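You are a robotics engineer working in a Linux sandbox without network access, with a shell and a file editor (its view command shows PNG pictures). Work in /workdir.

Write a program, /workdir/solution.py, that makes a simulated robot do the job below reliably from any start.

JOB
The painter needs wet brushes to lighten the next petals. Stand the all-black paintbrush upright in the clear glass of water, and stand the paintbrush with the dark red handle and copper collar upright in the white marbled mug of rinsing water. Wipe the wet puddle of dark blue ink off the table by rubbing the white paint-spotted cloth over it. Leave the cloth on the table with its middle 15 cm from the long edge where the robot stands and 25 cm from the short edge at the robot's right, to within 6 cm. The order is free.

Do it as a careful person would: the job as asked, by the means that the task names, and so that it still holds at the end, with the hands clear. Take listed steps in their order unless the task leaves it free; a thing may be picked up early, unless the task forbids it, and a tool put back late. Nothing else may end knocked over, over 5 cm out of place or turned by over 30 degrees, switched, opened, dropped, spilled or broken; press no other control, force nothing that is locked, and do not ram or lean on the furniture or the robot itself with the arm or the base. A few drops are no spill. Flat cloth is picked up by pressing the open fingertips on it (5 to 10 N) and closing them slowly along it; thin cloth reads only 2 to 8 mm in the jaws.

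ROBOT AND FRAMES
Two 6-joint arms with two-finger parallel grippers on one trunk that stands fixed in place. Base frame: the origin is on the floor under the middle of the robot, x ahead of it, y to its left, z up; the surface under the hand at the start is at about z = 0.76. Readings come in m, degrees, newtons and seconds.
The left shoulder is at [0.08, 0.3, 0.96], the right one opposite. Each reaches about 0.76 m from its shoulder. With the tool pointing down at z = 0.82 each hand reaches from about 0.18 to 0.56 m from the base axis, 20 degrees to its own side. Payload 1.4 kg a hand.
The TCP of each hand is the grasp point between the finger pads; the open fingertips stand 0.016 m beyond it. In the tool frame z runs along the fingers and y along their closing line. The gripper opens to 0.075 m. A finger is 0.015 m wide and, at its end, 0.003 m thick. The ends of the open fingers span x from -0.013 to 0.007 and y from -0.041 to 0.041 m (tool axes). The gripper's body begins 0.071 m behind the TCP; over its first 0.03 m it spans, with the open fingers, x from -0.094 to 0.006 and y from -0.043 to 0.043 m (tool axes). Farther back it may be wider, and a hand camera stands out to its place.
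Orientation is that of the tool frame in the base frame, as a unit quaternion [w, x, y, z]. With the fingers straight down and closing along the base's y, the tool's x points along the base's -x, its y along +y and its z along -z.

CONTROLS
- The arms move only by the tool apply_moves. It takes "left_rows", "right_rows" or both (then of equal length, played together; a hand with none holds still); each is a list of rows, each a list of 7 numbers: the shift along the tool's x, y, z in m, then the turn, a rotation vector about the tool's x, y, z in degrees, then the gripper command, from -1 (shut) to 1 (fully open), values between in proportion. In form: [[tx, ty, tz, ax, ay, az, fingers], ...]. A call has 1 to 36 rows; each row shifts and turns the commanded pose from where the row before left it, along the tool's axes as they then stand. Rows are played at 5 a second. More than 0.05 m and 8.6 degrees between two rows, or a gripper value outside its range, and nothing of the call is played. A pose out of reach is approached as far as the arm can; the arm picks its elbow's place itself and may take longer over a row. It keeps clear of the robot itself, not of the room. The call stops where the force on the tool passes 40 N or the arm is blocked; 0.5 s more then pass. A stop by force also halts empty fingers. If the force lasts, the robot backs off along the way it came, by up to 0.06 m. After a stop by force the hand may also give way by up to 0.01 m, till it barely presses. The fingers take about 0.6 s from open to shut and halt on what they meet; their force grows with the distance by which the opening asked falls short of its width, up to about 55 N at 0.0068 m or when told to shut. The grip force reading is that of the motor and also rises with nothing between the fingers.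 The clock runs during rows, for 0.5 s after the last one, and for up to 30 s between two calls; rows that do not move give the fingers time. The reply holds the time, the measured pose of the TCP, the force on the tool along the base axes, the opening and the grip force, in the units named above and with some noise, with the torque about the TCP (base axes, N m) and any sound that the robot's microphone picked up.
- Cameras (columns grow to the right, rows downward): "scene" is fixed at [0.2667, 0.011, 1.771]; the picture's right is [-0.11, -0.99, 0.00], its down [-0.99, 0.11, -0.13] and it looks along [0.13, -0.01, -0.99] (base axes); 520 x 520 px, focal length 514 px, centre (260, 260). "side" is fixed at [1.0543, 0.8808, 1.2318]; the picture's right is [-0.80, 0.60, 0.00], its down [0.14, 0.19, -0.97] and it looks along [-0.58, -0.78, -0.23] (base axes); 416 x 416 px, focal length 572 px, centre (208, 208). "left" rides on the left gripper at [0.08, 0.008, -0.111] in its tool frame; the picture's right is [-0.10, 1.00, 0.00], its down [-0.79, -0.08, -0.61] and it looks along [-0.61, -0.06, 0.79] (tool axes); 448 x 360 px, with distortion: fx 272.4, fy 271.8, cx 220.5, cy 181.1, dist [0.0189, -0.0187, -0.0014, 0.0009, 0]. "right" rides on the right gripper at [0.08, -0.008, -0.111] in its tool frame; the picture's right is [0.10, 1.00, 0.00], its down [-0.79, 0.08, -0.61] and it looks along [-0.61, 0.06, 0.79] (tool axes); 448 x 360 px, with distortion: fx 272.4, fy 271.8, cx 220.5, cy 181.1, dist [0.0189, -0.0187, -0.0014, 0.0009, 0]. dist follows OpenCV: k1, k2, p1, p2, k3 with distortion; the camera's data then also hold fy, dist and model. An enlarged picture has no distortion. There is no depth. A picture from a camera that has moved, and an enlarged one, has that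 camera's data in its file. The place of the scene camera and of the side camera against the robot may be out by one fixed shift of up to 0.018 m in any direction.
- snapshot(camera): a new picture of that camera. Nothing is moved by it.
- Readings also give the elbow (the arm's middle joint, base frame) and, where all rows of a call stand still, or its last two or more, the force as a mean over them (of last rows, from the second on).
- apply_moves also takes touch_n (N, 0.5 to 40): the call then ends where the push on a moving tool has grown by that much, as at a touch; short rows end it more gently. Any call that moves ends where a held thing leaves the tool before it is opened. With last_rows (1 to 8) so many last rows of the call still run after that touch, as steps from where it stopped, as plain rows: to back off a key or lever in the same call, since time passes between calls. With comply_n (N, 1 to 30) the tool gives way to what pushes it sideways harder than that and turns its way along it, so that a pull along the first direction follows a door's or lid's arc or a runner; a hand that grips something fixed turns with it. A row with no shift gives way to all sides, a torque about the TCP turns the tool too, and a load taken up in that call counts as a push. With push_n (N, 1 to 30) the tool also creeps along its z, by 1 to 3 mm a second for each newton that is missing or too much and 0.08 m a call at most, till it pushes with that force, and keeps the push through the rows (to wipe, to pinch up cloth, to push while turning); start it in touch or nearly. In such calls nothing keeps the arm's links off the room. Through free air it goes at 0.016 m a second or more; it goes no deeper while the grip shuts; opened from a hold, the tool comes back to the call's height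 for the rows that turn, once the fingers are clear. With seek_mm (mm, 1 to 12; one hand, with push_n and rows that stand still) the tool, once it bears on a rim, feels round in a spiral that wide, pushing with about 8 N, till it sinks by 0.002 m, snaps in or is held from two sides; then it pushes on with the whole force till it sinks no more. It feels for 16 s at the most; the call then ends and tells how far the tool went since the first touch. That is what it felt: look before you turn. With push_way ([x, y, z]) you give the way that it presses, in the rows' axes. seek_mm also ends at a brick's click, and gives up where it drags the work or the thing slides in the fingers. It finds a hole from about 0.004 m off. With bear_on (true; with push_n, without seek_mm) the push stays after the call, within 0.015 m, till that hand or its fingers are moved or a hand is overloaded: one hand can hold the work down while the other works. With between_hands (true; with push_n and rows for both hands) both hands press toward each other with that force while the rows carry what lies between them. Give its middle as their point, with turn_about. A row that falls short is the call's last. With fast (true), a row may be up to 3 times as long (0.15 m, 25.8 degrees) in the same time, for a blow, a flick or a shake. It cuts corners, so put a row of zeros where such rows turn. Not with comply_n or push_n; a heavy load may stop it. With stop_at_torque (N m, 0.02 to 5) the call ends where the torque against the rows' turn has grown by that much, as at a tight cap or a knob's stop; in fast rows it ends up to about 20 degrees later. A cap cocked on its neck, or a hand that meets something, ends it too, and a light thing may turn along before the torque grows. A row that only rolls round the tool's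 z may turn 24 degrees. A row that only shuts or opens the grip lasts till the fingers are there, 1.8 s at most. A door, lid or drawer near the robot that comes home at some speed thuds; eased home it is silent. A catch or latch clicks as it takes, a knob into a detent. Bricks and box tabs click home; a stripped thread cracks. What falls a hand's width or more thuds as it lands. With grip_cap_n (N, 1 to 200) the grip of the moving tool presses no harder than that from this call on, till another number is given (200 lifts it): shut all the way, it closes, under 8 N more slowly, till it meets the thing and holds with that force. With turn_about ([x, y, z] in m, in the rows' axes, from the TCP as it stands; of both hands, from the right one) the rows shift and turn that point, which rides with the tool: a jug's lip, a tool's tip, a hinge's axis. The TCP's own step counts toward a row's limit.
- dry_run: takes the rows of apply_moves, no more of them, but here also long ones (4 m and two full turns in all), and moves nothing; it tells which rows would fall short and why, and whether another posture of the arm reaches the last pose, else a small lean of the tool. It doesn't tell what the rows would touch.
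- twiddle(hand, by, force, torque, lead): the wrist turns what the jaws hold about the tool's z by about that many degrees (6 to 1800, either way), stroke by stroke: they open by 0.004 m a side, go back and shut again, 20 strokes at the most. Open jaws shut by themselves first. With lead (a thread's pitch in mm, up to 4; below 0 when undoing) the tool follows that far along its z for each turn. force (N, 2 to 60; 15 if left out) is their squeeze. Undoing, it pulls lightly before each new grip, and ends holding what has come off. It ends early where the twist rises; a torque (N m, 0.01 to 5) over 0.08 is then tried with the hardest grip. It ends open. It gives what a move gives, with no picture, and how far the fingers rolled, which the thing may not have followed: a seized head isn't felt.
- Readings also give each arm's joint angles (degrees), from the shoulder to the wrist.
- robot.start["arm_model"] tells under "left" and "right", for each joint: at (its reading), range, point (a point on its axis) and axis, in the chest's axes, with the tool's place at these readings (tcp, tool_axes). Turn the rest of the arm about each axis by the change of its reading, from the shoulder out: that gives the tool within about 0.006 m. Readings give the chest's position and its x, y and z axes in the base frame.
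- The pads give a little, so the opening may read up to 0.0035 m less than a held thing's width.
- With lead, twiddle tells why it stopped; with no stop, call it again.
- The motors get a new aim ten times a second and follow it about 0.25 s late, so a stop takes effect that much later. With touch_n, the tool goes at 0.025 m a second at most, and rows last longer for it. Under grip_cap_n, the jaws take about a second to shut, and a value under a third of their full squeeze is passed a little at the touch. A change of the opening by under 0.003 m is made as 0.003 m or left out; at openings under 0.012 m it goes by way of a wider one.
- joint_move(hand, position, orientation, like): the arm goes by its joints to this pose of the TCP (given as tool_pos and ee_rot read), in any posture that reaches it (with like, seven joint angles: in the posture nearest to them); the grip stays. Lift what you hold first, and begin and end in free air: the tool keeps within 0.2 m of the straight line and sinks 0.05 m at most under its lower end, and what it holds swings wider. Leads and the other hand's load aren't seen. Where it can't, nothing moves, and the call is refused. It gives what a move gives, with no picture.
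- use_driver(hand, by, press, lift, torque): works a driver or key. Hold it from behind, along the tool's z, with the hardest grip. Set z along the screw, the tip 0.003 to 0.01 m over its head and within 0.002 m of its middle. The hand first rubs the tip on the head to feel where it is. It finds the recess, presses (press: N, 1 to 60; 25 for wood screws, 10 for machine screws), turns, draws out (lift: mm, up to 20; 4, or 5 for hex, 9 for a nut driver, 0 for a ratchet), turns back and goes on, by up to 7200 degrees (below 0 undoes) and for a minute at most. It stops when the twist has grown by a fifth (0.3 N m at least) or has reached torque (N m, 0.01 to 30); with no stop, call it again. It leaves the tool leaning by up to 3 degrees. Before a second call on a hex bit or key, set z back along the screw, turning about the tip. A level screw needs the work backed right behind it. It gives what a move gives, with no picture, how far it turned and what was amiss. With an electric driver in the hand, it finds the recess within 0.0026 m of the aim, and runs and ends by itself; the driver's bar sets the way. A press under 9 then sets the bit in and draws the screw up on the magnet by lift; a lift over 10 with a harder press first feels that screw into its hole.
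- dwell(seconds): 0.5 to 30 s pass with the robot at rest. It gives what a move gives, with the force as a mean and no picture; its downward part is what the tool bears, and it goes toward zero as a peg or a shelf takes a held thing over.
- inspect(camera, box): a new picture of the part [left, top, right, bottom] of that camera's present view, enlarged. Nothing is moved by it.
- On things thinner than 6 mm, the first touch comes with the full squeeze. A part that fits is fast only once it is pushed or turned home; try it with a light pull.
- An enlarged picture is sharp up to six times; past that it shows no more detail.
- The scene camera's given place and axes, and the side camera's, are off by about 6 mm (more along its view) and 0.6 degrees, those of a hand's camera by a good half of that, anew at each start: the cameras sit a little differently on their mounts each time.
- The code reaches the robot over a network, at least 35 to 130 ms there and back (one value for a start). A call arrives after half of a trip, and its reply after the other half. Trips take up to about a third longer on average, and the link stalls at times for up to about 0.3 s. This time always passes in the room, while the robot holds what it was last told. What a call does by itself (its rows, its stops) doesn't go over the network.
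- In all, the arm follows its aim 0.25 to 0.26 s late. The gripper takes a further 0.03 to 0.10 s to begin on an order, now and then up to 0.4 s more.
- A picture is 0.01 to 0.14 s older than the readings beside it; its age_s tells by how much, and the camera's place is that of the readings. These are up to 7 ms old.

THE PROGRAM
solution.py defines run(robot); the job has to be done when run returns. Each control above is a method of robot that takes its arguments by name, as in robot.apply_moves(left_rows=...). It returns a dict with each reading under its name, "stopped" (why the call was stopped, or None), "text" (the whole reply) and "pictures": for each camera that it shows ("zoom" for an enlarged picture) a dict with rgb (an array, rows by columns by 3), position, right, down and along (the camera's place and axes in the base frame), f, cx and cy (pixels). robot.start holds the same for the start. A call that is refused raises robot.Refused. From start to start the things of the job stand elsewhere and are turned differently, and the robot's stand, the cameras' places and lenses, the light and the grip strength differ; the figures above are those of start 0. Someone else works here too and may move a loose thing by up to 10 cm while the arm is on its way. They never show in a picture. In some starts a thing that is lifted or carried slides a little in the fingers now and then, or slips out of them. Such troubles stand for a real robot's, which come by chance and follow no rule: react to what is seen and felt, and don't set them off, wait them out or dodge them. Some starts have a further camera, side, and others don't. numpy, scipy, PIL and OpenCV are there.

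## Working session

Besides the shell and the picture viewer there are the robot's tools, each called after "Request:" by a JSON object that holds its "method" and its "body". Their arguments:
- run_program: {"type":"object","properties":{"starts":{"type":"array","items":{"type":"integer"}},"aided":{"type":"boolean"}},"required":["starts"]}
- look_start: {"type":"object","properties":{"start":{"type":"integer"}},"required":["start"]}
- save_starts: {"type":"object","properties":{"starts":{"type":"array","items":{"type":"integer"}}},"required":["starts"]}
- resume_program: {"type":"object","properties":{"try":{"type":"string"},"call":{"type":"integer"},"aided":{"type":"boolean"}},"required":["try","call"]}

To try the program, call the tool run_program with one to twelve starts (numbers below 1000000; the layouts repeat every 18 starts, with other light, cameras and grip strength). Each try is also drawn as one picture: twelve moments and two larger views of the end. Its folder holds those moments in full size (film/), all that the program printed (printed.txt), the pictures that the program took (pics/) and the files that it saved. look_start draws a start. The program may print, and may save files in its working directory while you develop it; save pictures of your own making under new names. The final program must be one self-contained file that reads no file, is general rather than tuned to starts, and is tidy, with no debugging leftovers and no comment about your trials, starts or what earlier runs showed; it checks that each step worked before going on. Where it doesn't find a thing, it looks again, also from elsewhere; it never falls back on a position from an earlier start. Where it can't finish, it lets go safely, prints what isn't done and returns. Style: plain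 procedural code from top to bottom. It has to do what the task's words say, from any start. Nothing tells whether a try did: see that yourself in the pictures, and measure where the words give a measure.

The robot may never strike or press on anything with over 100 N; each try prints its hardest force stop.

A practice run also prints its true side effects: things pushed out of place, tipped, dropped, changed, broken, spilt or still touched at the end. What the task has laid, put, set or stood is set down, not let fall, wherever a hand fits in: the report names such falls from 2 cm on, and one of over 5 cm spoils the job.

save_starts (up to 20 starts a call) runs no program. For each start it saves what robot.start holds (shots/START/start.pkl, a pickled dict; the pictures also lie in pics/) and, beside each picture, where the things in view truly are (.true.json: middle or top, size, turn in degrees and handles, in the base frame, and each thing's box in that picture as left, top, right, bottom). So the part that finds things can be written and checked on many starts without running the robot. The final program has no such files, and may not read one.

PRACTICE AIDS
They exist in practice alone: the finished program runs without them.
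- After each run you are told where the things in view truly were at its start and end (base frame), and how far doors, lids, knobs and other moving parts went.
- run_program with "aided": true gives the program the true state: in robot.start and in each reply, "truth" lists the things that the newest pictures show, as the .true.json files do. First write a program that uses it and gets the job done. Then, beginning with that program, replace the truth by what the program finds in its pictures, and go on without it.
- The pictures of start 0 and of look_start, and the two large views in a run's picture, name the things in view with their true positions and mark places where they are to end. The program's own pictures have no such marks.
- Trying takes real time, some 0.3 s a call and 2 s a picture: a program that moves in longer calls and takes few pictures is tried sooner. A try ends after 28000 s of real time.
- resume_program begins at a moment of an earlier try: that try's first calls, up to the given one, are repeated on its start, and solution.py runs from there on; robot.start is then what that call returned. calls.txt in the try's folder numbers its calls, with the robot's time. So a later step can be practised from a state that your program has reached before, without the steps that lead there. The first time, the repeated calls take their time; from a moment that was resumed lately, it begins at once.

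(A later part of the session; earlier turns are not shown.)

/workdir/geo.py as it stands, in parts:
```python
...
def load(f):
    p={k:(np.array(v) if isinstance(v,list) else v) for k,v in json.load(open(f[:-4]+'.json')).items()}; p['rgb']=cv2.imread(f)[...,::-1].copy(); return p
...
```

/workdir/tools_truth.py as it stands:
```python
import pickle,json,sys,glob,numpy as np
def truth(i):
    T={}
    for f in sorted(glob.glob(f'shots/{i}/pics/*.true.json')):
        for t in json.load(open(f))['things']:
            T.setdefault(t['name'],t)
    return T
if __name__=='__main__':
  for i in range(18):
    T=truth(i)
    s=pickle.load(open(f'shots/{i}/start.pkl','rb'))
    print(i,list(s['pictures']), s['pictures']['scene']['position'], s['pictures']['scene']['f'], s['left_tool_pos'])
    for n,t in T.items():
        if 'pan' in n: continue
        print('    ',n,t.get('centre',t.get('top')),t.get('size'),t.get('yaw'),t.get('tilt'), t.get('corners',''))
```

```bash
cd /workdir; cat > src/a_head.py <<'E'
"""Stand two paintbrushes in their cups, wipe up the ink and leave the cloth at its place."""
import cv2
import numpy as np
from scipy import ndimage
from scipy.spatial.transform import Rotation

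UP = np.array([0.0, 0.0, 1.0])
TABLE = 0.76
LYING = TABLE + 0.004

# A brush's length includes its bristles; "firm" is the part that bears on a cup's floor.
BRUSHES = {
    "red": {"length": 0.198, "firm": 0.177, "cup": "mug"},
    "black": {"length": 0.206, "firm": 0.200, "cup": "glass"},
}
# "rest" is the lean, in degrees, at which the brush comes to rest against the rim.
CUPS = {
    "mug": {"rim": TABLE + 0.095, "floor": TABLE + 0.007, "mouth": 0.035, "bulk": 0.075, "rest": 33},
    "glass": {"rim": TABLE + 0.092, "floor": TABLE + 0.015, "mouth": 0.039, "bulk": 0.042, "rest": 40},
}
CLOTH_FROM_FRONT, CLOTH_FROM_RIGHT = 0.15, 0.25


def unit(v):
    return v / np.linalg.norm(v, axis=-1, keepdims=True)


def at_height(xy, z):
    return np.array([xy[0], xy[1], z])


def turn(axis, degrees):
    return Rotation.from_rotvec(np.multiply.outer(np.radians(degrees), axis)).as_matrix()


def heading(degrees):
    a = np.radians(degrees)
    return np.stack([np.cos(a), np.sin(a), 0 * a], -1)


def bearing(v):
    return np.degrees(np.arctan2(v[1], v[0]))


def wrapped(degrees):
    return (degrees + 180) % 360 - 180


E
cat > src/b_see.py <<'E'
# ---------------------------------------------------------------- pictures

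def project(pic, points):
    d = np.asarray(points) - pic["position"]
    depth = np.maximum(d @ pic["along"], 1e-3)
    x, y = d @ pic["right"] / depth, d @ pic["down"] / depth
    if "dist" in pic:
        k1, k2, p1, p2, k3 = pic["dist"]
        r2 = np.minimum(x * x + y * y, 1.6)
        gain = 1 + r2 * (k1 + r2 * (k2 + r2 * k3))
        x, y = (x * gain + 2 * p1 * x * y + p2 * (r2 + 2 * x * x),
                y * gain + 2 * p2 * x * y + p1 * (r2 + 2 * y * y))
    return np.stack([pic["cx"] + pic["f"] * x - 0.5, pic["cy"] + pic.get("fy", pic["f"]) * y - 0.5], -1)


def sample(pic, points, image=None):
    """What the picture shows at a two-dimensional array of points; zero outside it."""
    image = pic["rgb"] if image is None else image
    uv = np.clip(project(pic, points), -5, 5000).astype(np.float32)
    inside = (uv >= 0).all(-1) & (uv[..., 0] <= image.shape[1] - 1) & (uv[..., 1] <= image.shape[0] - 1)
    values = cv2.remap(image.astype(np.float32), uv[..., 0], uv[..., 1], cv2.INTER_LINEAR)
    values[~inside] = 0
    return values


def plane_grid(centre, half, step, way=(1.0, 0.0, 0.0)):
    """Level grid of points round a centre; its first index runs along the given way."""
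    along, across = (np.arange(-round(h / step), round(h / step) + 1) * step for h in np.broadcast_to(half, 2))
    return centre + along[:, None, None] * np.asarray(way) + across[None, :, None] * np.cross(UP, way)


def work_grid(z, step):
    return plane_grid(np.array([0.48, -0.05, z]), (0.40, 0.55), step)


def disc(radius):
    size = 2 * max(1, round(radius)) + 1
    return cv2.getStructuringElement(cv2.MORPH_ELLIPSE, (size, size))


def ring_mean(image, inner, outer):
    n = int(outer) + 2
    r = np.hypot(*np.mgrid[-n:n + 1, -n:n + 1])
    kernel = np.clip(np.minimum(r - inner, outer - r) + 0.5, 0, 1).astype(np.float32)
    return cv2.filter2D(image.astype(np.float32), -1, kernel / kernel.sum(), borderType=cv2.BORDER_REPLICATE)


def whitened(view):
    """The view with the table's typical colour scaled to one."""
    grey = view.mean(-1)
    pale = view[grey >= max(0.62 * np.percentile(grey, 92), 1)]
    return view / np.median(pale, axis=0) if len(pale) else view


def thin_darkness(view, radius):
    """How much darker than their pale surroundings the things narrower than twice the radius are."""
    low = view.min(-1)
    round_it = cv2.morphologyEx(cv2.GaussianBlur(low, (0, 0), 0.6), cv2.MORPH_CLOSE, disc(radius))
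    return np.clip(1 - low / np.maximum(round_it, 1e-3), 0, 1) * (round_it > 0.45)


def ramp(value, zero, one):
    return np.clip((value - zero) / (one - zero), 0, 1)


def peak(score):
    return np.unravel_index(np.argmax(score), score.shape)


def find_cup(pic, name, near=None, within=0.0):
    """Middle of the cup's rim and how well it fits: the mug by its dark water, the glass by its rim."""
    cup = CUPS[name]
    z = cup["rim"] - (0.012 if name == "mug" else 0)
    step = 0.002 if near is None else 0.001
    grid = work_grid(z, step) if near is None else plane_grid(at_height(near, z), within + 0.07, step)
    view = whitened(sample(pic, grid))
    mouth = cup["mouth"] / step
    if name == "mug":
        dark = ramp(view.max(-1), 0.52, 0.40)
        score = 0.6 * ring_mean(dark, -1, 0.8 * mouth) + 0.4 * ring_mean(dark, 0.8 * mouth, 0.95 * mouth)
        score -= 0.7 * ring_mean(dark, 1.05 * mouth, 1.35 * mouth)
        score -= ramp(ring_mean((view[..., 2] - view[..., 0]) * dark, -1, 0.7 * mouth), 0.09, 0.2)
    else:
        line = ramp(thin_darkness(view, 0.004 / step), 0.06, 0.22)
        edge, aside = 0.0008 / step, 0.006 / step
        score = ring_mean(line, mouth - edge, mouth + edge)
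        score -= 0.5 * ring_mean(line, mouth + aside, mouth + 2 * aside) + 0.5 * ring_mean(line, -1, 0.6 * mouth)
        teal = ramp(view[..., 1:].min(-1) - view[..., 0], 0.02, 0.06) * (view[..., 1] > 0.45)
        score *= 0.4 + 0.6 * ramp(ring_mean(teal, -1, 0.8 * mouth), 0.05, 0.35)
    if near is not None:
        score[np.linalg.norm(grid[..., :2] - near[:2], axis=-1) > within] = -1
    best = peak(score)
    return at_height(grid[best], cup["rim"]), float(score[best])


def dark_lines(pic, count):
    """The most brush-like straight dark lines on the table, as (middle, direction)."""
    step = 0.002
    grid = work_grid(LYING, step)
    dark = ramp(thin_darkness(whitened(sample(pic, grid)), 0.008 / step), 0.2, 0.5).astype(np.float32)
    angles = np.arange(0, 180, 1.5)
    scores = []
    n = round(0.09 / step)
    i, j = np.mgrid[-n:n + 1, -n:n + 1] * step
    for c, s, _ in heading(angles):
        side = np.abs(j * c - i * s)
        span = np.abs(i * c + j * s) <= 0.09
        core = span * np.clip(1.2 - side / step, 0, 1)
        flank = span * (side > 0.008) * (side < 0.016)
        scores.append(cv2.filter2D(dark, -1, (core / core.sum() - flank / flank.sum()).astype(np.float32)))
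    best, which = np.max(scores, 0), np.argmax(scores, 0)
    lines = []
    while len(lines) < count and best.max() > 0.4:
        k = peak(best)
        way, offset = heading(angles[which[k]]), grid - grid[k]
        lines.append((grid[k], way))
        best[(np.abs(offset @ way) < 0.14) & (np.abs(offset @ np.cross(UP, way)) < 0.014)] = 0
    return lines


def fit_line(pic, middle, way, span, shift, swing):
    """The dark line that best fits within a sideways shift and a swing of the given one."""
    step = 0.001
    grid = plane_grid(middle, (span, shift + span * np.tan(np.radians(swing)) + 0.02), step, way)
    dark = ramp(thin_darkness(whitened(sample(pic, grid)), 0.008 / step), 0.2, 0.6)
    dark = cv2.GaussianBlur(dark.astype(np.float32), (0, 0), 2.0)
    rows = np.arange(dark.shape[0])
    shifts = np.arange(-shift, shift, step / 2)
    slopes = np.tan(np.radians(np.arange(-swing, swing + 0.1, 0.5)))
    columns = dark.shape[1] // 2 + shifts[:, None, None] / step + slopes[:, None] * (rows - len(rows) // 2)
    score = ndimage.map_coordinates(dark, [np.broadcast_to(rows, columns.shape), columns], order=1).mean(-1)
    a, b = peak(score)
    across = np.cross(UP, way)
    return middle + shifts[a] * across, unit(way + slopes[b] * across), float(score[a, b])


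def measure_line(pic, middle, way):
    """Ends of the dark streak through a point, and its width and redness from end to end."""
    step = 0.001
    grid = plane_grid(middle, (0.22, 0.03), step, way)
    view = whitened(sample(pic, grid))
    mid, axis = len(grid) // 2, grid.shape[1] // 2
    flank = np.maximum(view[:, axis - 12:axis - 7].min(-1).mean(1), view[:, axis + 8:axis + 13].min(-1).mean(1))
    dark = np.clip(1 - view[:, axis - 6:axis + 7].min(-1) / np.maximum(flank, 1e-3)[:, None], 0, 1)
    present = (dark[:, 4:-4].max(1) > 0.35) & (dark.min(1) < 0.35) & (flank > 0.5)
    parts, count = ndimage.label(ndimage.binary_closing(present, np.ones(9)))
    if count == 0:
        return None
    weight = np.exp(-np.abs(np.arange(len(parts)) - mid) * step / 0.04)
    run = np.flatnonzero(parts == 1 + np.argmax(ndimage.sum(weight, parts, np.arange(1, count + 1))))
    core = view[run, axis - 2:axis + 3].mean(1)
    return {"back": grid[run[0], axis], "front": grid[run[-1], axis], "width": (dark[run] > 0.4).sum(1) * step,
            "redness": (core[:, 0] - core[:, 1:].mean(1)) / flank[run].clip(0.5)}


def read_brush(pic, middle, way):
    """Which brush lies along this line: (name, handle's end, direction to the bristles), or None."""
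    middle, way, _ = fit_line(pic, middle, way, 0.08, 0.006, 3)
    line = measure_line(pic, middle, way)
    if line is None or not 0.165 < np.linalg.norm(line["front"] - line["back"]) < 0.222:
        return None
    redness, width = line["redness"], line["width"]
    copper = redness[18:55].mean(), redness[-55:-18].mean()
    if max(copper) > 0.06:
        name, forward = "red", copper[1] > copper[0]
    elif np.median(width) >= 0.006 and np.median(redness) < 0.02:
        name, forward = "black", width[-16:].mean() < width[:16].mean()
    else:
        return None
    way = way if forward else -way
    return name, (line["front"] + line["back"] - BRUSHES[name]["length"] * way) / 2, way


def inkiness(view, step):
    """Mask of what is dark blue against the pale table round it."""
    grey = cv2.GaussianBlur(view.mean(-1), (0, 0), 0.001 / step)
    table = cv2.morphologyEx(grey, cv2.MORPH_CLOSE, np.ones((round(0.09 / step),) * 2, np.uint8))
    shade = cv2.GaussianBlur(view, (0, 0), 0.0008 / step) / np.maximum(table, 0.3)[..., None]
    red, green, blue = shade[..., 0], shade[..., 1], shade[..., 2]
    return (red < 0.68) & (red > 0.15) & (blue > 1.17 * red) & (blue > 1.12 * green) & (blue < 0.85) & (red < 1.07 * green)


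def find_puddle(pic):
    """Points of the largest patch of ink, or None."""
    step = 0.002
    grid = work_grid(TABLE, step)
    view = whitened(sample(pic, grid))
    ink = cv2.morphologyEx(inkiness(view, step).astype(np.uint8), cv2.MORPH_CLOSE, disc(2))
    parts, count = ndimage.label(cv2.morphologyEx(ink, cv2.MORPH_OPEN, disc(0.008 / step)))
    best, most = None, 0.0008 / step ** 2
    for k in range(1, count + 1):
        part = (parts == k).astype(np.uint8)
        border = (cv2.dilate(part, disc(5)) - cv2.dilate(part, disc(3))) > 0
        size = part.sum() * (view[border].min(-1) > 0.65).mean() ** 2
        if size > most and np.median(view[part > 0][:, 2]) > 0.36:
            best, most = grid[part > 0], size
    return best


def ink_left(pic, puddle):
    """Points where the puddle was that still look like ink."""
    step = 0.001
    middle = puddle.mean(0)
    grid = plane_grid(middle, 0.10, step)
    ink = inkiness(whitened(sample(pic, grid)), step).astype(np.uint8)
    reach = np.linalg.norm(puddle - middle, axis=1).max() + 0.015
    return grid[(cv2.morphologyEx(ink, cv2.MORPH_OPEN, np.ones((2, 2), np.uint8)) > 0)
                & (np.linalg.norm(grid - middle, axis=-1) < reach)]


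def find_cloth(pic):
    """Middle of the cloth, found by its paint spots and then by its outline; None if it isn't seen."""
    step = 0.002
    grid = work_grid(TABLE + 0.005, step)
    view = whitened(sample(pic, grid))
    soft = cv2.GaussianBlur(view, (0, 0), 0.8)
    ground = np.dstack([cv2.medianBlur((soft[..., c] * 128).clip(0, 255).astype(np.uint8), 17) for c in range(3)]) / 128
    tint = soft / np.maximum(ground, 0.1)
    spotted = (np.ptp(tint, axis=-1) > 0.06) & (ground.min(-1) > 0.8) & (soft.max(-1) > 0.6)
    dark = view.max(-1) < 0.5
    spotted &= cv2.dilate(dark.astype(np.uint8), disc(0.008 / step)) == 0
    parts, count = ndimage.label(spotted)
    area = ndimage.sum(spotted, parts, np.arange(count + 1))
    spots = spotted & (area[parts] >= 2) & (area[parts] < 0.0005 / step ** 2)
    votes = spots / np.maximum(area[parts], 1) ** 0.7
    reach = 0.06 / step
    score = ring_mean(votes, -1, reach) * np.pi * reach ** 2
    score *= ramp(ring_mean(spots & (tint[..., 1] > tint[..., 2] + 0.04), -1, reach) * np.pi * reach ** 2, -2, 4)
    score *= ramp(ring_mean(np.ptp(ground, axis=-1) > 0.15, -1, reach), 0.1, 0.02)
    best = peak(score)
    if score[best] < 6:
        return None
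    own = spots & (np.linalg.norm(grid - grid[best], axis=-1) < 0.07)
    middle = np.average(grid[own], axis=0, weights=votes[own])
    angles, radii = np.arange(0, 360, 5.0), np.arange(0.03, 0.15, 0.001)
    rays = heading(angles)[:, None] * radii[:, None]
    light = ndimage.gaussian_filter1d(sample(pic, middle + rays).max(-1), 1.0, axis=1)
    drop = (light[:, :-6] - light[:, 6:]) / np.median(light[:, :20])
    drop = np.clip(drop, 0, 0.12)
    total, steps = drop[0], []
    for k in range(1, 3 * len(angles)):
        options = np.stack([np.pad(total, 12, constant_values=-9)[s:s + len(total)] - 0.0012 * (s - 12) ** 2
                            for s in range(25)])
        steps.append(options.argmax(0) - 12)
        total = options.max(0) + drop[k % len(angles)]
    path = [int(total.argmax())]
    for moves in steps[::-1]:
        path.append(path[-1] + moves[path[-1]])
    radius = radii[np.array(path[::-1][len(angles):2 * len(angles)]) + 3]
    return middle + 2 / 3 * np.average(heading(angles) * radius[:, None], axis=0, weights=radius ** 2)


def find_edge(pic, inside, outward):
    """The table's edge beyond a point on it, as (point on the edge, outward normal), or None."""
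    step = 0.002
    grid = plane_grid(at_height(inside, TABLE) + 0.22 * outward, (0.26, 0.55), step, outward)
    view = sample(pic, grid)
    seen = view.max(-1) > 0
    grey = cv2.GaussianBlur(whitened(view).mean(-1), (0, 0), 0.7)
    bright = ndimage.minimum_filter1d(grey, 9, axis=0)
    dim = ndimage.maximum_filter1d(grey, 9, axis=0)
    before, after = np.roll(bright, 6, 0), np.roll(dim, -6, 0)
    edge = (before > 0.66) & (after < 0.82 * before) & np.roll(seen, -12, 0) & (ndimage.uniform_filter1d(grey, 25, 0) < 1.0)
    edge[:12] = edge[-12:] = False
    columns = np.arange(edge.shape[1])
    rows = np.arange(edge.shape[0])
    slopes = np.tan(np.radians(np.arange(-10, 10.1, 0.25)))
    lines = rows[:, None, None] + slopes[:, None] * (columns - len(columns) // 2)
    length = ndimage.map_coordinates(edge.astype(np.float32), [lines, np.broadcast_to(columns, lines.shape)], order=1).sum(-1)
    a, b = peak(ndimage.gaussian_filter1d(length, 1.0, axis=0))
    if length[a, b] * step < 0.2:
        return None
    return grid[a, len(columns) // 2], unit(outward - slopes[b] * np.cross(UP, outward))


E
cat > test_see.py <<'E'
import pickle,os,sys,time
exec(open('src/a_head.py').read()+open('src/b_see.py').read())
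from tools_truth import truth
np.set_printoptions(precision=3,suppress=True,linewidth=200)
ids=sorted(int(d) for d in os.listdir('shots'))
what=sys.argv[1]
rows=[]
for i in ids:
    p=pickle.load(open(f'shots/{i}/start.pkl','rb'))['pictures']['scene']; T={**truth(i%18),**truth(i)}
    mug=np.array(T['marbled mug']['centre']); mug-=0.016*heading(T['marbled mug']['yaw'])
    m,ms=find_cup(p,'mug'); off=(m-mug)[:2]
    cl=np.array(T['blotting cloth']['centre'])
    mm=lambda v:np.round(np.asarray(v)[:2]*1000).astype(int)
    if what=='cups':
        g,gs=find_cup(p,'glass'); e=(g-T['water glass']['centre'])[:2]-off
        rows.append([ms,gs,np.linalg.norm(off),np.linalg.norm(e)])
        if ms<0.7 or gs<0.55 or np.linalg.norm(off)>0.03 or np.linalg.norm(e)>0.006: print(i,mm(off),round(ms,2),mm(e),round(gs,2))
    if what=='brush':
        L=dark_lines(p,6); R=[read_brush(p,*l) for l in L]; ok=0
        for r in R:
            if r is None: continue
            t=T['black round brush' if r[0]=='black' else 'dark red round brush']; e=(r[1]-t['centre']+[t['size'][2]/2,0,0])[:2]-off
            if np.linalg.norm(e)<0.012 and r[2][0]>0.99: ok+=1
            else: print(i,'wrong',r,mm(e))
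        if ok!=2: print(i,'found',ok,[mm(l[0]) for l in L])
        rows.append([len(L),ok])
    if what=='rest':
        pu=find_puddle(p); c=find_cloth(p)
        ep=np.full(2,9.) if pu is None else (pu.mean(0)-cl)[:2]-off-[-0.005,0.187]
        ec=np.full(2,9.) if c is None else (c-cl)[:2]-off
        e1=find_edge(p,cl,np.array([-1.,0,0])); e2=find_edge(p,cl,np.array([0,-1.,0]))
        d1=9 if e1 is None else e1[0][0]-off[0]-(cl[0]-0.133); d2=9 if e2 is None else e2[0][1]-off[1]-(cl[1]-0.228)
        rows.append([*ep,*ec,d1,d2,0 if pu is None else len(pu)])
        if np.abs(ep).max()>0.01 or np.abs(ec).max()>0.012 or abs(d1)>0.012 or abs(d2)>0.012: print(i,'puddle',mm(ep),'cloth',mm(ec),'edges',mm([d1,d2]))
rows=np.array(rows); print(rows.min(0),np.median(rows,0),rows.max(0))
E
(time python3 test_see.py cups) 2>&1 | tail -25;  (time python3 test_see.py brush) 2>&1 | tail -25; (time python3 test_see.py rest) 2>&1 | tail -45
```

```text
28 [19 13] 0.85 [-6 -5] 0.83
29 [18 -6] 0.86 [-5  4] 0.83
30 [13  1] 0.91 [-5 -5] 0.83
33 [3 1] 0.92 [-4 -6] 0.67
37 [7 1] 0.85 [-5 -5] 0.69
38 [  3 -14] 0.91 [-7 -4] 0.78
47 [10  6] 0.82 [-7  4] 0.84
50 [-1 -2] 0.91 [-7 -3] 0.71
52 [12  7] 0.86 [-6 -4] 0.84
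57 [ -4 -12] 0.86 [-6  0] 0.83
6063 [13 -5] 0.95 [ 0 -6] 0.67
7064 [16 -7] 0.93 [-6  0] 0.82
9066 [15 11] 0.89 [-7  1] 0.84
10067 [7 1] 0.9 [-7 -2] 0.87
30069 [ 256 -431] 0.77 [-262  433] 0.81
40070 [ 1 14] 0.86 [-9 -2] 0.78
60072 [ 257 -448] 0.82 [-252  458] 0.87
80074 [13  1] 0.86 [-8 -1] 0.82
100076 [13 -8] 0.88 [-5 -5] 0.83
900077 [ 1 -3] 0.9 [-5 -4] 0.78
[0.718 0.593 0.001 0.001] [0.903 0.821 0.013 0.005] [0.987 0.9   0.516 0.522]

real	0m12.665s
user	0m11.357s
sys	0m1.200s
5062 wrong ('black', array([ 0.259, -0.076,  0.764]), array([ 0.087, -0.996, -0.   ])) [  26 -245]
6063 wrong ('black', array([0.549, 0.109, 0.764]), array([0.182, 0.983, 0.   ])) [354  44]
9066 found 1 [array([336, 134]), array([384,  64]), array([622, 280]), array([712, 264]), array([802, 378]), array([ 630, -594])]
10067 wrong ('black', array([0.582, 0.321, 0.764]), array([-0.182, -0.983, -0.   ])) [393 250]
10067 wrong ('black', array([ 0.216, -0.174,  0.764]), array([ 0.078, -0.997, -0.   ])) [  27 -245]
30069 wrong ('black', array([0.222, 0.122, 0.764]), array([1.   , 0.009, 0.   ])) [-265  433]
30069 wrong ('red', array([0.272, 0.052, 0.764]), array([1.   , 0.009, 0.   ])) [-266  433]
30069 wrong ('black', array([0.626, 0.389, 0.764]), array([-0.182, -0.983, -0.   ])) [139 700]
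30069 found 0 [array([312, 122]), array([372,  52]), array([224, -62]), array([ 698, -600]), array([604, 268]), array([222,  78])]
50071 wrong ('black', array([0.231, 0.069, 0.764]), array([1.   , 0.017, 0.   ])) [-13  -1]
50071 wrong ('red', array([ 0.283, -0.001,  0.764]), array([1.   , 0.017, 0.   ])) [-12  -1]
50071 wrong ('black', array([0.598, 0.138, 0.764]), array([0.174, 0.985, 0.   ])) [354  68]
50071 found 0 [array([324,  70]), array([374,   0]), array([614, 230]), array([702, 200]), array([232, -26]), array([ 284, -288])]
60072 wrong ('black', array([0.18 , 0.129, 0.764]), array([1.   , 0.009, 0.   ])) [-259  456]
60072 wrong ('red', array([0.231, 0.058, 0.764]), array([1.   , 0.017, 0.   ])) [-259  455]
60072 found 0 [array([274, 130]), array([324,  60]), array([ 642, -600]), array([ 230, -226]), array([878,  86])]
80074 wrong ('black', array([0.279, 0.121, 0.764]), array([1.   , 0.009, 0.   ])) [-16  -1]
80074 wrong ('red', array([0.331, 0.05 , 0.764]), array([1.   , 0.017, 0.   ])) [-15  -1]
80074 wrong ('black', array([ 0.318, -0.127,  0.764]), array([ 0.105, -0.995, -0.   ])) [  23 -248]
80074 found 0 [array([372, 122]), array([422,  52]), array([666, 302]), array([752, 260]), array([ 330, -230]), array([576, 296])]
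[3 0] [6. 2.] [6 2]

real	1m42.672s
user	1m32.821s
sys	0m9.561s
1 puddle [7 4] cloth [ 2 -1] edges [ 4 91]
3 puddle [-3  3] cloth [-9  5] edges [  -7 9000]
4 puddle [3 2] cloth [-3 -2] edges [   1 9000]
8 puddle [-1  2] cloth [-12  12] edges [  -5 9000]
10 puddle [-1  4] cloth [434 637] edges [-6 -3]
14 puddle [-2  1] cloth [-9 -4] edges [  -6 9000]
17 puddle [ 3 -1] cloth [-3 21] edges [   2 9000]
18 puddle [0 2] cloth [-4 14] edges [-2  0]
21 puddle [-8  6] cloth [-13   0] edges [-11  -2]
23 puddle [1 3] cloth [-6 -3] edges [  -4 9000]
26 puddle [-2  7] cloth [-11   4] edges [  -7 9000]
27 puddle [-1 -1] cloth [-9 -5] edges [  -5 9000]
28 puddle [-4 -1] cloth [-9 -2] edges [ -6 -33]
30 puddle [0 1] cloth [-8 -4] edges [  -4 9000]
32 puddle [-1  4] cloth [-8 -2] edges [  -6 9000]
34 puddle [0 1] cloth [-5 -4] edges [  -3 9000]
37 puddle [0 1] cloth [-40  29] edges [  -6 9000]
38 puddle [-3  1] cloth [-10  -3] edges [  -8 9000]
44 puddle [1 1] cloth [-5 -3] edges [ -1 -13]
45 puddle [2 3] cloth [-5 -1] edges [  -3 9000]
48 puddle [-1  0] cloth [-8 -7] edges [ -8 -13]
50 puddle [-1  4] cloth [-9  1] edges [  -6 9000]
52 puddle [-2  4] cloth [-9 -3] edges [  -7 9000]
53 puddle [-3  0] cloth [-9 -5] edges [  -8 9000]
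54 puddle [ 0 -1] cloth [-3 -8] edges [  -2 9000]
56 puddle [-2  0] cloth [-7 -5] edges [  -6 9000]
1058 puddle [0 2] cloth [-8 -1] edges [  -2 9000]
4061 puddle [-2 -1] cloth [-7 -5] edges [  -7 9000]
6063 puddle [ 0 -2] cloth [ -3 -10] edges [ -4 -13]
7064 puddle [-2  4] cloth [-7 -2] edges [  -5 9000]
8065 puddle [1 2] cloth [-6 -3] edges [  -4 9000]
10067 puddle [-2  3] cloth [-7 -2] edges [ -6 111]
30069 puddle [-255  436] cloth [-260  433] edges [-257  435]
40070 puddle [-2  3] cloth [-10   1] edges [  -6 9000]
60072 puddle [-248  459] cloth [-252  454] edges [-250  456]
80074 puddle [-6  2] cloth [-9 -3] edges [  -8 9000]
90075 puddle [-1  5] cloth [-6  5] edges [-3 12]
900077 puddle [-1  2] cloth [-7  0] edges [  -6 9000]
[ -0.255  -0.002  -0.26   -0.01   -0.257  -0.033 687.   ] [ -0.      0.003  -0.007  -0.002  -0.005   0.002 746.5  ] [  0.007   0.459   0.434   0.637   0.004   9.    784.   ]

real	1m18.115s
user	1m8.681s
sys	0m9.437s
```

```bash
cd /workdir && ls && cat src/a_head.py && cat src/b_see.py
```

```text
devlib.py
exp1.py
exp2.py
exp3.py
exp4.py
feas.py
geo.py
kin.py
mont.py
pics
runs
shots
solution.py
src
start0
test_see.py
tmp
tools_montage.py
tools_truth.py
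view_rect.py
"""Stand two paintbrushes in their cups, wipe up the ink and leave the cloth at its place."""
import cv2
import numpy as np
from scipy import ndimage
from scipy.spatial.transform import Rotation

UP = np.array([0.0, 0.0, 1.0])
TABLE = 0.76
LYING = TABLE + 0.004

# A brush's length includes its bristles; "firm" is the part that bears on a cup's floor.
BRUSHES = {
    "red": {"length": 0.198, "firm": 0.177, "cup": "mug"},
    "black": {"length": 0.206, "firm": 0.200, "cup": "glass"},
}
# "rest" is the lean, in degrees, at which the brush comes to rest against the rim.
CUPS = {
    "mug": {"rim": TABLE + 0.095, "floor": TABLE + 0.007, "mouth": 0.035, "bulk": 0.075, "rest": 33},
    "glass": {"rim": TABLE + 0.092, "floor": TABLE + 0.015, "mouth": 0.039, "bulk": 0.042, "rest": 40},
}
CLOTH_FROM_FRONT, CLOTH_FROM_RIGHT = 0.15, 0.25


def unit(v):
    return v / np.linalg.norm(v, axis=-1, keepdims=True)


def at_height(xy, z):
    return np.array([xy[0], xy[1], z])


def turn(axis, degrees):
    return Rotation.from_rotvec(np.multiply.outer(np.radians(degrees), axis)).as_matrix()


def heading(degrees):
    a = np.radians(degrees)
    return np.stack([np.cos(a), np.sin(a), 0 * a], -1)


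def bearing(v):
    return np.degrees(np.arctan2(v[1], v[0]))


def wrapped(degrees):
    return (degrees + 180) % 360 - 180


# ---------------------------------------------------------------- pictures

def project(pic, points):
    d = np.asarray(points) - pic["position"]
    depth = np.maximum(d @ pic["along"], 1e-3)
    x, y = d @ pic["right"] / depth, d @ pic["down"] / depth
    if "dist" in pic:
        k1, k2, p1, p2, k3 = pic["dist"]
        r2 = np.minimum(x * x + y * y, 1.6)
        gain = 1 + r2 * (k1 + r2 * (k2 + r2 * k3))
        x, y = (x * gain + 2 * p1 * x * y + p2 * (r2 + 2 * x * x),
                y * gain + 2 * p2 * x * y + p1 * (r2 + 2 * y * y))
    return np.stack([pic["cx"] + pic["f"] * x - 0.5, pic["cy"] + pic.get("fy", pic["f"]) * y - 0.5], -1)


def sample(pic, points, image=None):
    """What the picture shows at a two-dimensional array of points; zero outside it."""
    image = pic["rgb"] if image is None else image
    uv = np.clip(project(pic, points), -5, 5000).astype(np.float32)
    inside = (uv >= 0).all(-1) & (uv[..., 0] <= image.shape[1] - 1) & (uv[..., 1] <= image.shape[0] - 1)
    values = cv2.remap(image.astype(np.float32), uv[..., 0], uv[..., 1], cv2.INTER_LINEAR)
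    values[~inside] = 0
    return values


def plane_grid(centre, half, step, way=(1.0, 0.0, 0.0)):
    """Level grid of points round a centre; its first index runs along the given way."""
    along, across = (np.arange(-round(h / step), round(h / step) + 1) * step for h in np.broadcast_to(half, 2))
    return centre + along[:, None, None] * np.asarray(way) + across[None, :, None] * np.cross(UP, way)


def work_grid(z, step):
    return plane_grid(np.array([0.48, -0.05, z]), (0.40, 0.55), step)


def disc(radius):
    size = 2 * max(1, round(radius)) + 1
    return cv2.getStructuringElement(cv2.MORPH_ELLIPSE, (size, size))


def ring_mean(image, inner, outer):
    n = int(outer) + 2
    r = np.hypot(*np.mgrid[-n:n + 1, -n:n + 1])
    kernel = np.clip(np.minimum(r - inner, outer - r) + 0.5, 0, 1).astype(np.float32)
    return cv2.filter2D(image.astype(np.float32), -1, kernel / kernel.sum(), borderType=cv2.BORDER_REPLICATE)


def whitened(view):
    """The view with the table's typical colour scaled to one."""
    grey = view.mean(-1)
    pale = view[grey >= max(0.62 * np.percentile(grey, 92), 1)]
    return view / np.median(pale, axis=0) if len(pale) else view


def thin_darkness(view, radius):
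    """How much darker than their pale surroundings the things narrower than twice the radius are."""
    low = view.min(-1)
    round_it = cv2.morphologyEx(cv2.GaussianBlur(low, (0, 0), 0.6), cv2.MORPH_CLOSE, disc(radius))
    return np.clip(1 - low / np.maximum(round_it, 1e-3), 0, 1) * (round_it > 0.45)


def ramp(value, zero, one):
    return np.clip((value - zero) / (one - zero), 0, 1)


def peak(score):
    return np.unravel_index(np.argmax(score), score.shape)


def find_cup(pic, name, near=None, within=0.0):
    """Middle of the cup's rim and how well it fits: the mug by its dark water, the glass by its rim."""
    cup = CUPS[name]
    z = cup["rim"] - (0.012 if name == "mug" else 0)
    step = 0.002 if near is None else 0.001
    grid = work_grid(z, step) if near is None else plane_grid(at_height(near, z), within + 0.07, step)
    view = whitened(sample(pic, grid))
    mouth = cup["mouth"] / step
    if name == "mug":
        dark = ramp(view.max(-1), 0.52, 0.40)
        score = 0.6 * ring_mean(dark, -1, 0.8 * mouth) + 0.4 * ring_mean(dark, 0.8 * mouth, 0.95 * mouth)
        score -= 0.7 * ring_mean(dark, 1.05 * mouth, 1.35 * mouth)
        score -= ramp(ring_mean((view[..., 2] - view[..., 0]) * dark, -1, 0.7 * mouth), 0.09, 0.2)
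    else:
        line = ramp(thin_darkness(view, 0.004 / step), 0.06, 0.22)
        edge, aside = 0.0008 / step, 0.006 / step
        score = ring_mean(line, mouth - edge, mouth + edge)
        score -= 0.5 * ring_mean(line, mouth + aside, mouth + 2 * aside) + 0.5 * ring_mean(line, -1, 0.6 * mouth)
        teal = ramp(view[..., 1:].min(-1) - view[..., 0], 0.02, 0.06) * (view[..., 1] > 0.45)
        score *= 0.4 + 0.6 * ramp(ring_mean(teal, -1, 0.8 * mouth), 0.05, 0.35)
    if near is not None:
        score[np.linalg.norm(grid[..., :2] - near[:2], axis=-1) > within] = -1
    best = peak(score)
    return at_height(grid[best], cup["rim"]), float(score[best])


def dark_lines(pic, count):
    """The most brush-like straight dark lines on the table, as (middle, direction)."""
    step = 0.002
    grid = work_grid(LYING, step)
    dark = ramp(thin_darkness(whitened(sample(pic, grid)), 0.008 / step), 0.2, 0.5).astype(np.float32)
    angles = np.arange(0, 180, 1.5)
    scores = []
    n = round(0.09 / step)
    i, j = np.mgrid[-n:n + 1, -n:n + 1] * step
    for c, s, _ in heading(angles):
        side = np.abs(j * c - i * s)
        span = np.abs(i * c + j * s) <= 0.09
        core = span * np.clip(1.2 - side / step, 0, 1)
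        flank = span * (side > 0.008) * (side < 0.016)
        scores.append(cv2.filter2D(dark, -1, (core / core.sum() - flank / flank.sum()).astype(np.float32)))
    best, which = np.max(scores, 0), np.argmax(scores, 0)
    lines = []
    while len(lines) < count and best.max() > 0.4:
        k = peak(best)
        way, offset = heading(angles[which[k]]), grid - grid[k]
        lines.append((grid[k], way))
        best[(np.abs(offset @ way) < 0.14) & (np.abs(offset @ np.cross(UP, way)) < 0.014)] = 0
    return lines


def fit_line(pic, middle, way, span, shift, swing):
    """The dark line that best fits within a sideways shift and a swing of the given one."""
    step = 0.001
    grid = plane_grid(middle, (span, shift + span * np.tan(np.radians(swing)) + 0.02), step, way)
    dark = ramp(thin_darkness(whitened(sample(pic, grid)), 0.008 / step), 0.2, 0.6)
    dark = cv2.GaussianBlur(dark.astype(np.float32), (0, 0), 2.0)
    rows = np.arange(dark.shape[0])
    shifts = np.arange(-shift, shift, step / 2)
    slopes = np.tan(np.radians(np.arange(-swing, swing + 0.1, 0.5)))
    columns = dark.shape[1] // 2 + shifts[:, None, None] / step + slopes[:, None] * (rows - len(rows) // 2)
    score = ndimage.map_coordinates(dark, [np.broadcast_to(rows, columns.shape), columns], order=1).mean(-1)
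    a, b = peak(score)
    across = np.cross(UP, way)
    return middle + shifts[a] * across, unit(way + slopes[b] * across), float(score[a, b])


def measure_line(pic, middle, way):
    """Ends of the dark streak through a point, and its width and redness from end to end."""
    step = 0.001
    grid = plane_grid(middle, (0.22, 0.03), step, way)
    view = whitened(sample(pic, grid))
    mid, axis = len(grid) // 2, grid.shape[1] // 2
    flank = np.maximum(view[:, axis - 12:axis - 7].min(-1).mean(1), view[:, axis + 8:axis + 13].min(-1).mean(1))
    dark = np.clip(1 - view[:, axis - 6:axis + 7].min(-1) / np.maximum(flank, 1e-3)[:, None], 0, 1)
    present = (dark[:, 4:-4].max(1) > 0.35) & (dark.min(1) < 0.35) & (flank > 0.5)
    parts, count = ndimage.label(ndimage.binary_closing(present, np.ones(9)))
    if count == 0:
        return None
    weight = np.exp(-np.abs(np.arange(len(parts)) - mid) * step / 0.04)
    run = np.flatnonzero(parts == 1 + np.argmax(ndimage.sum(weight, parts, np.arange(1, count + 1))))
    core = view[run, axis - 2:axis + 3].mean(1)
    return {"back": grid[run[0], axis], "front": grid[run[-1], axis], "width": (dark[run] > 0.4).sum(1) * step,
            "redness": (core[:, 0] - core[:, 1:].mean(1)) / flank[run].clip(0.5)}


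def read_brush(pic, middle, way):
    """Which brush lies along this line: (name, handle's end, direction to the bristles), or None."""
    middle, way, _ = fit_line(pic, middle, way, 0.08, 0.006, 3)
    line = measure_line(pic, middle, way)
    if line is None or not 0.165 < np.linalg.norm(line["front"] - line["back"]) < 0.222:
        return None
    redness, width = line["redness"], line["width"]
    copper = redness[18:55].mean(), redness[-55:-18].mean()
    if max(copper) > 0.06:
        name, forward = "red", copper[1] > copper[0]
    elif np.median(width) >= 0.006 and np.median(redness) < 0.02:
        name, forward = "black", width[-16:].mean() < width[:16].mean()
    else:
        return None
    way = way if forward else -way
    return name, (line["front"] + line["back"] - BRUSHES[name]["length"] * way) / 2, way


def inkiness(view, step):
    """Mask of what is dark blue against the pale table round it."""
    grey = cv2.GaussianBlur(view.mean(-1), (0, 0), 0.001 / step)
    table = cv2.morphologyEx(grey, cv2.MORPH_CLOSE, np.ones((round(0.09 / step),) * 2, np.uint8))
    shade = cv2.GaussianBlur(view, (0, 0), 0.0008 / step) / np.maximum(table, 0.3)[..., None]
    red, green, blue = shade[..., 0], shade[..., 1], shade[..., 2]
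    return (red < 0.68) & (red > 0.15) & (blue > 1.17 * red) & (blue > 1.12 * green) & (blue < 0.85) & (red < 1.07 * green)


def find_puddle(pic):
    """Points of the largest patch of ink, or None."""
    step = 0.002
    grid = work_grid(TABLE, step)
    view = whitened(sample(pic, grid))
    ink = cv2.morphologyEx(inkiness(view, step).astype(np.uint8), cv2.MORPH_CLOSE, disc(2))
    parts, count = ndimage.label(cv2.morphologyEx(ink, cv2.MORPH_OPEN, disc(0.008 / step)))
    best, most = None, 0.0008 / step ** 2
    for k in range(1, count + 1):
        part = (parts == k).astype(np.uint8)
        border = (cv2.dilate(part, disc(5)) - cv2.dilate(part, disc(3))) > 0
        size = part.sum() * (view[border].min(-1) > 0.65).mean() ** 2
        if size > most and np.median(view[part > 0][:, 2]) > 0.36:
            best, most = grid[part > 0], size
    return best


def ink_left(pic, puddle):
    """Points where the puddle was that still look like ink."""
    step = 0.001
    middle = puddle.mean(0)
    grid = plane_grid(middle, 0.10, step)
    ink = inkiness(whitened(sample(pic, grid)), step).astype(np.uint8)
    reach = np.linalg.norm(puddle - middle, axis=1).max() + 0.015
    return grid[(cv2.morphologyEx(ink, cv2.MORPH_OPEN, np.ones((2, 2), np.uint8)) > 0)
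                & (np.linalg.norm(grid - middle, axis=-1) < reach)]


def find_cloth(pic):
    """Middle of the cloth, found by its paint spots and then by its outline; None if it isn't seen."""
    step = 0.002
    grid = work_grid(TABLE + 0.005, step)
    view = whitened(sample(pic, grid))
    soft = cv2.GaussianBlur(view, (0, 0), 0.8)
    ground = np.dstack([cv2.medianBlur((soft[..., c] * 128).clip(0, 255).astype(np.uint8), 17) for c in range(3)]) / 128
    tint = soft / np.maximum(ground, 0.1)
    spotted = (np.ptp(tint, axis=-1) > 0.06) & (ground.min(-1) > 0.8) & (soft.max(-1) > 0.6)
    dark = view.max(-1) < 0.5
    spotted &= cv2.dilate(dark.astype(np.uint8), disc(0.008 / step)) == 0
    parts, count = ndimage.label(spotted)
    area = ndimage.sum(spotted, parts, np.arange(count + 1))
    spots = spotted & (area[parts] >= 2) & (area[parts] < 0.0005 / step ** 2)
    votes = spots / np.maximum(area[parts], 1) ** 0.7
    reach = 0.06 / step
    score = ring_mean(votes, -1, reach) * np.pi * reach ** 2
    score *= ramp(ring_mean(spots & (tint[..., 1] > tint[..., 2] + 0.04), -1, reach) * np.pi * reach ** 2, -2, 4)
    score *= ramp(ring_mean(np.ptp(ground, axis=-1) > 0.15, -1, reach), 0.1, 0.02)
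    best = peak(score)
    if score[best] < 6:
        return None
    own = spots & (np.linalg.norm(grid - grid[best], axis=-1) < 0.07)
    middle = np.average(grid[own], axis=0, weights=votes[own])
    angles, radii = np.arange(0, 360, 5.0), np.arange(0.03, 0.15, 0.001)
    rays = heading(angles)[:, None] * radii[:, None]
    light = ndimage.gaussian_filter1d(sample(pic, middle + rays).max(-1), 1.0, axis=1)
    drop = (light[:, :-6] - light[:, 6:]) / np.median(light[:, :20])
    drop = np.clip(drop, 0, 0.12)
    total, steps = drop[0], []
    for k in range(1, 3 * len(angles)):
        options = np.stack([np.pad(total, 12, constant_values=-9)[s:s + len(total)] - 0.0012 * (s - 12) ** 2
                            for s in range(25)])
        steps.append(options.argmax(0) - 12)
        total = options.max(0) + drop[k % len(angles)]
    path = [int(total.argmax())]
    for moves in steps[::-1]:
        path.append(path[-1] + moves[path[-1]])
    radius = radii[np.array(path[::-1][len(angles):2 * len(angles)]) + 3]
    return middle + 2 / 3 * np.average(heading(angles) * radius[:, None], axis=0, weights=radius ** 2)


def find_edge(pic, inside, outward):
    """The table's edge beyond a point on it, as (point on the edge, outward normal), or None."""
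    step = 0.002
    grid = plane_grid(at_height(inside, TABLE) + 0.22 * outward, (0.26, 0.55), step, outward)
    view = sample(pic, grid)
    seen = view.max(-1) > 0
    grey = cv2.GaussianBlur(whitened(view).mean(-1), (0, 0), 0.7)
    bright = ndimage.minimum_filter1d(grey, 9, axis=0)
    dim = ndimage.maximum_filter1d(grey, 9, axis=0)
    before, after = np.roll(bright, 6, 0), np.roll(dim, -6, 0)
    edge = (before > 0.66) & (after < 0.82 * before) & np.roll(seen, -12, 0) & (ndimage.uniform_filter1d(grey, 25, 0) < 1.0)
    edge[:12] = edge[-12:] = False
    columns = np.arange(edge.shape[1])
    rows = np.arange(edge.shape[0])
    slopes = np.tan(np.radians(np.arange(-10, 10.1, 0.25)))
    lines = rows[:, None, None] + slopes[:, None] * (columns - len(columns) // 2)
    length = ndimage.map_coordinates(edge.astype(np.float32), [lines, np.broadcast_to(columns, lines.shape)], order=1).sum(-1)
    a, b = peak(ndimage.gaussian_filter1d(length, 1.0, axis=0))
    if length[a, b] * step < 0.2:
        return None
    return grid[a, len(columns) // 2], unit(outward - slopes[b] * np.cross(UP, outward))
```

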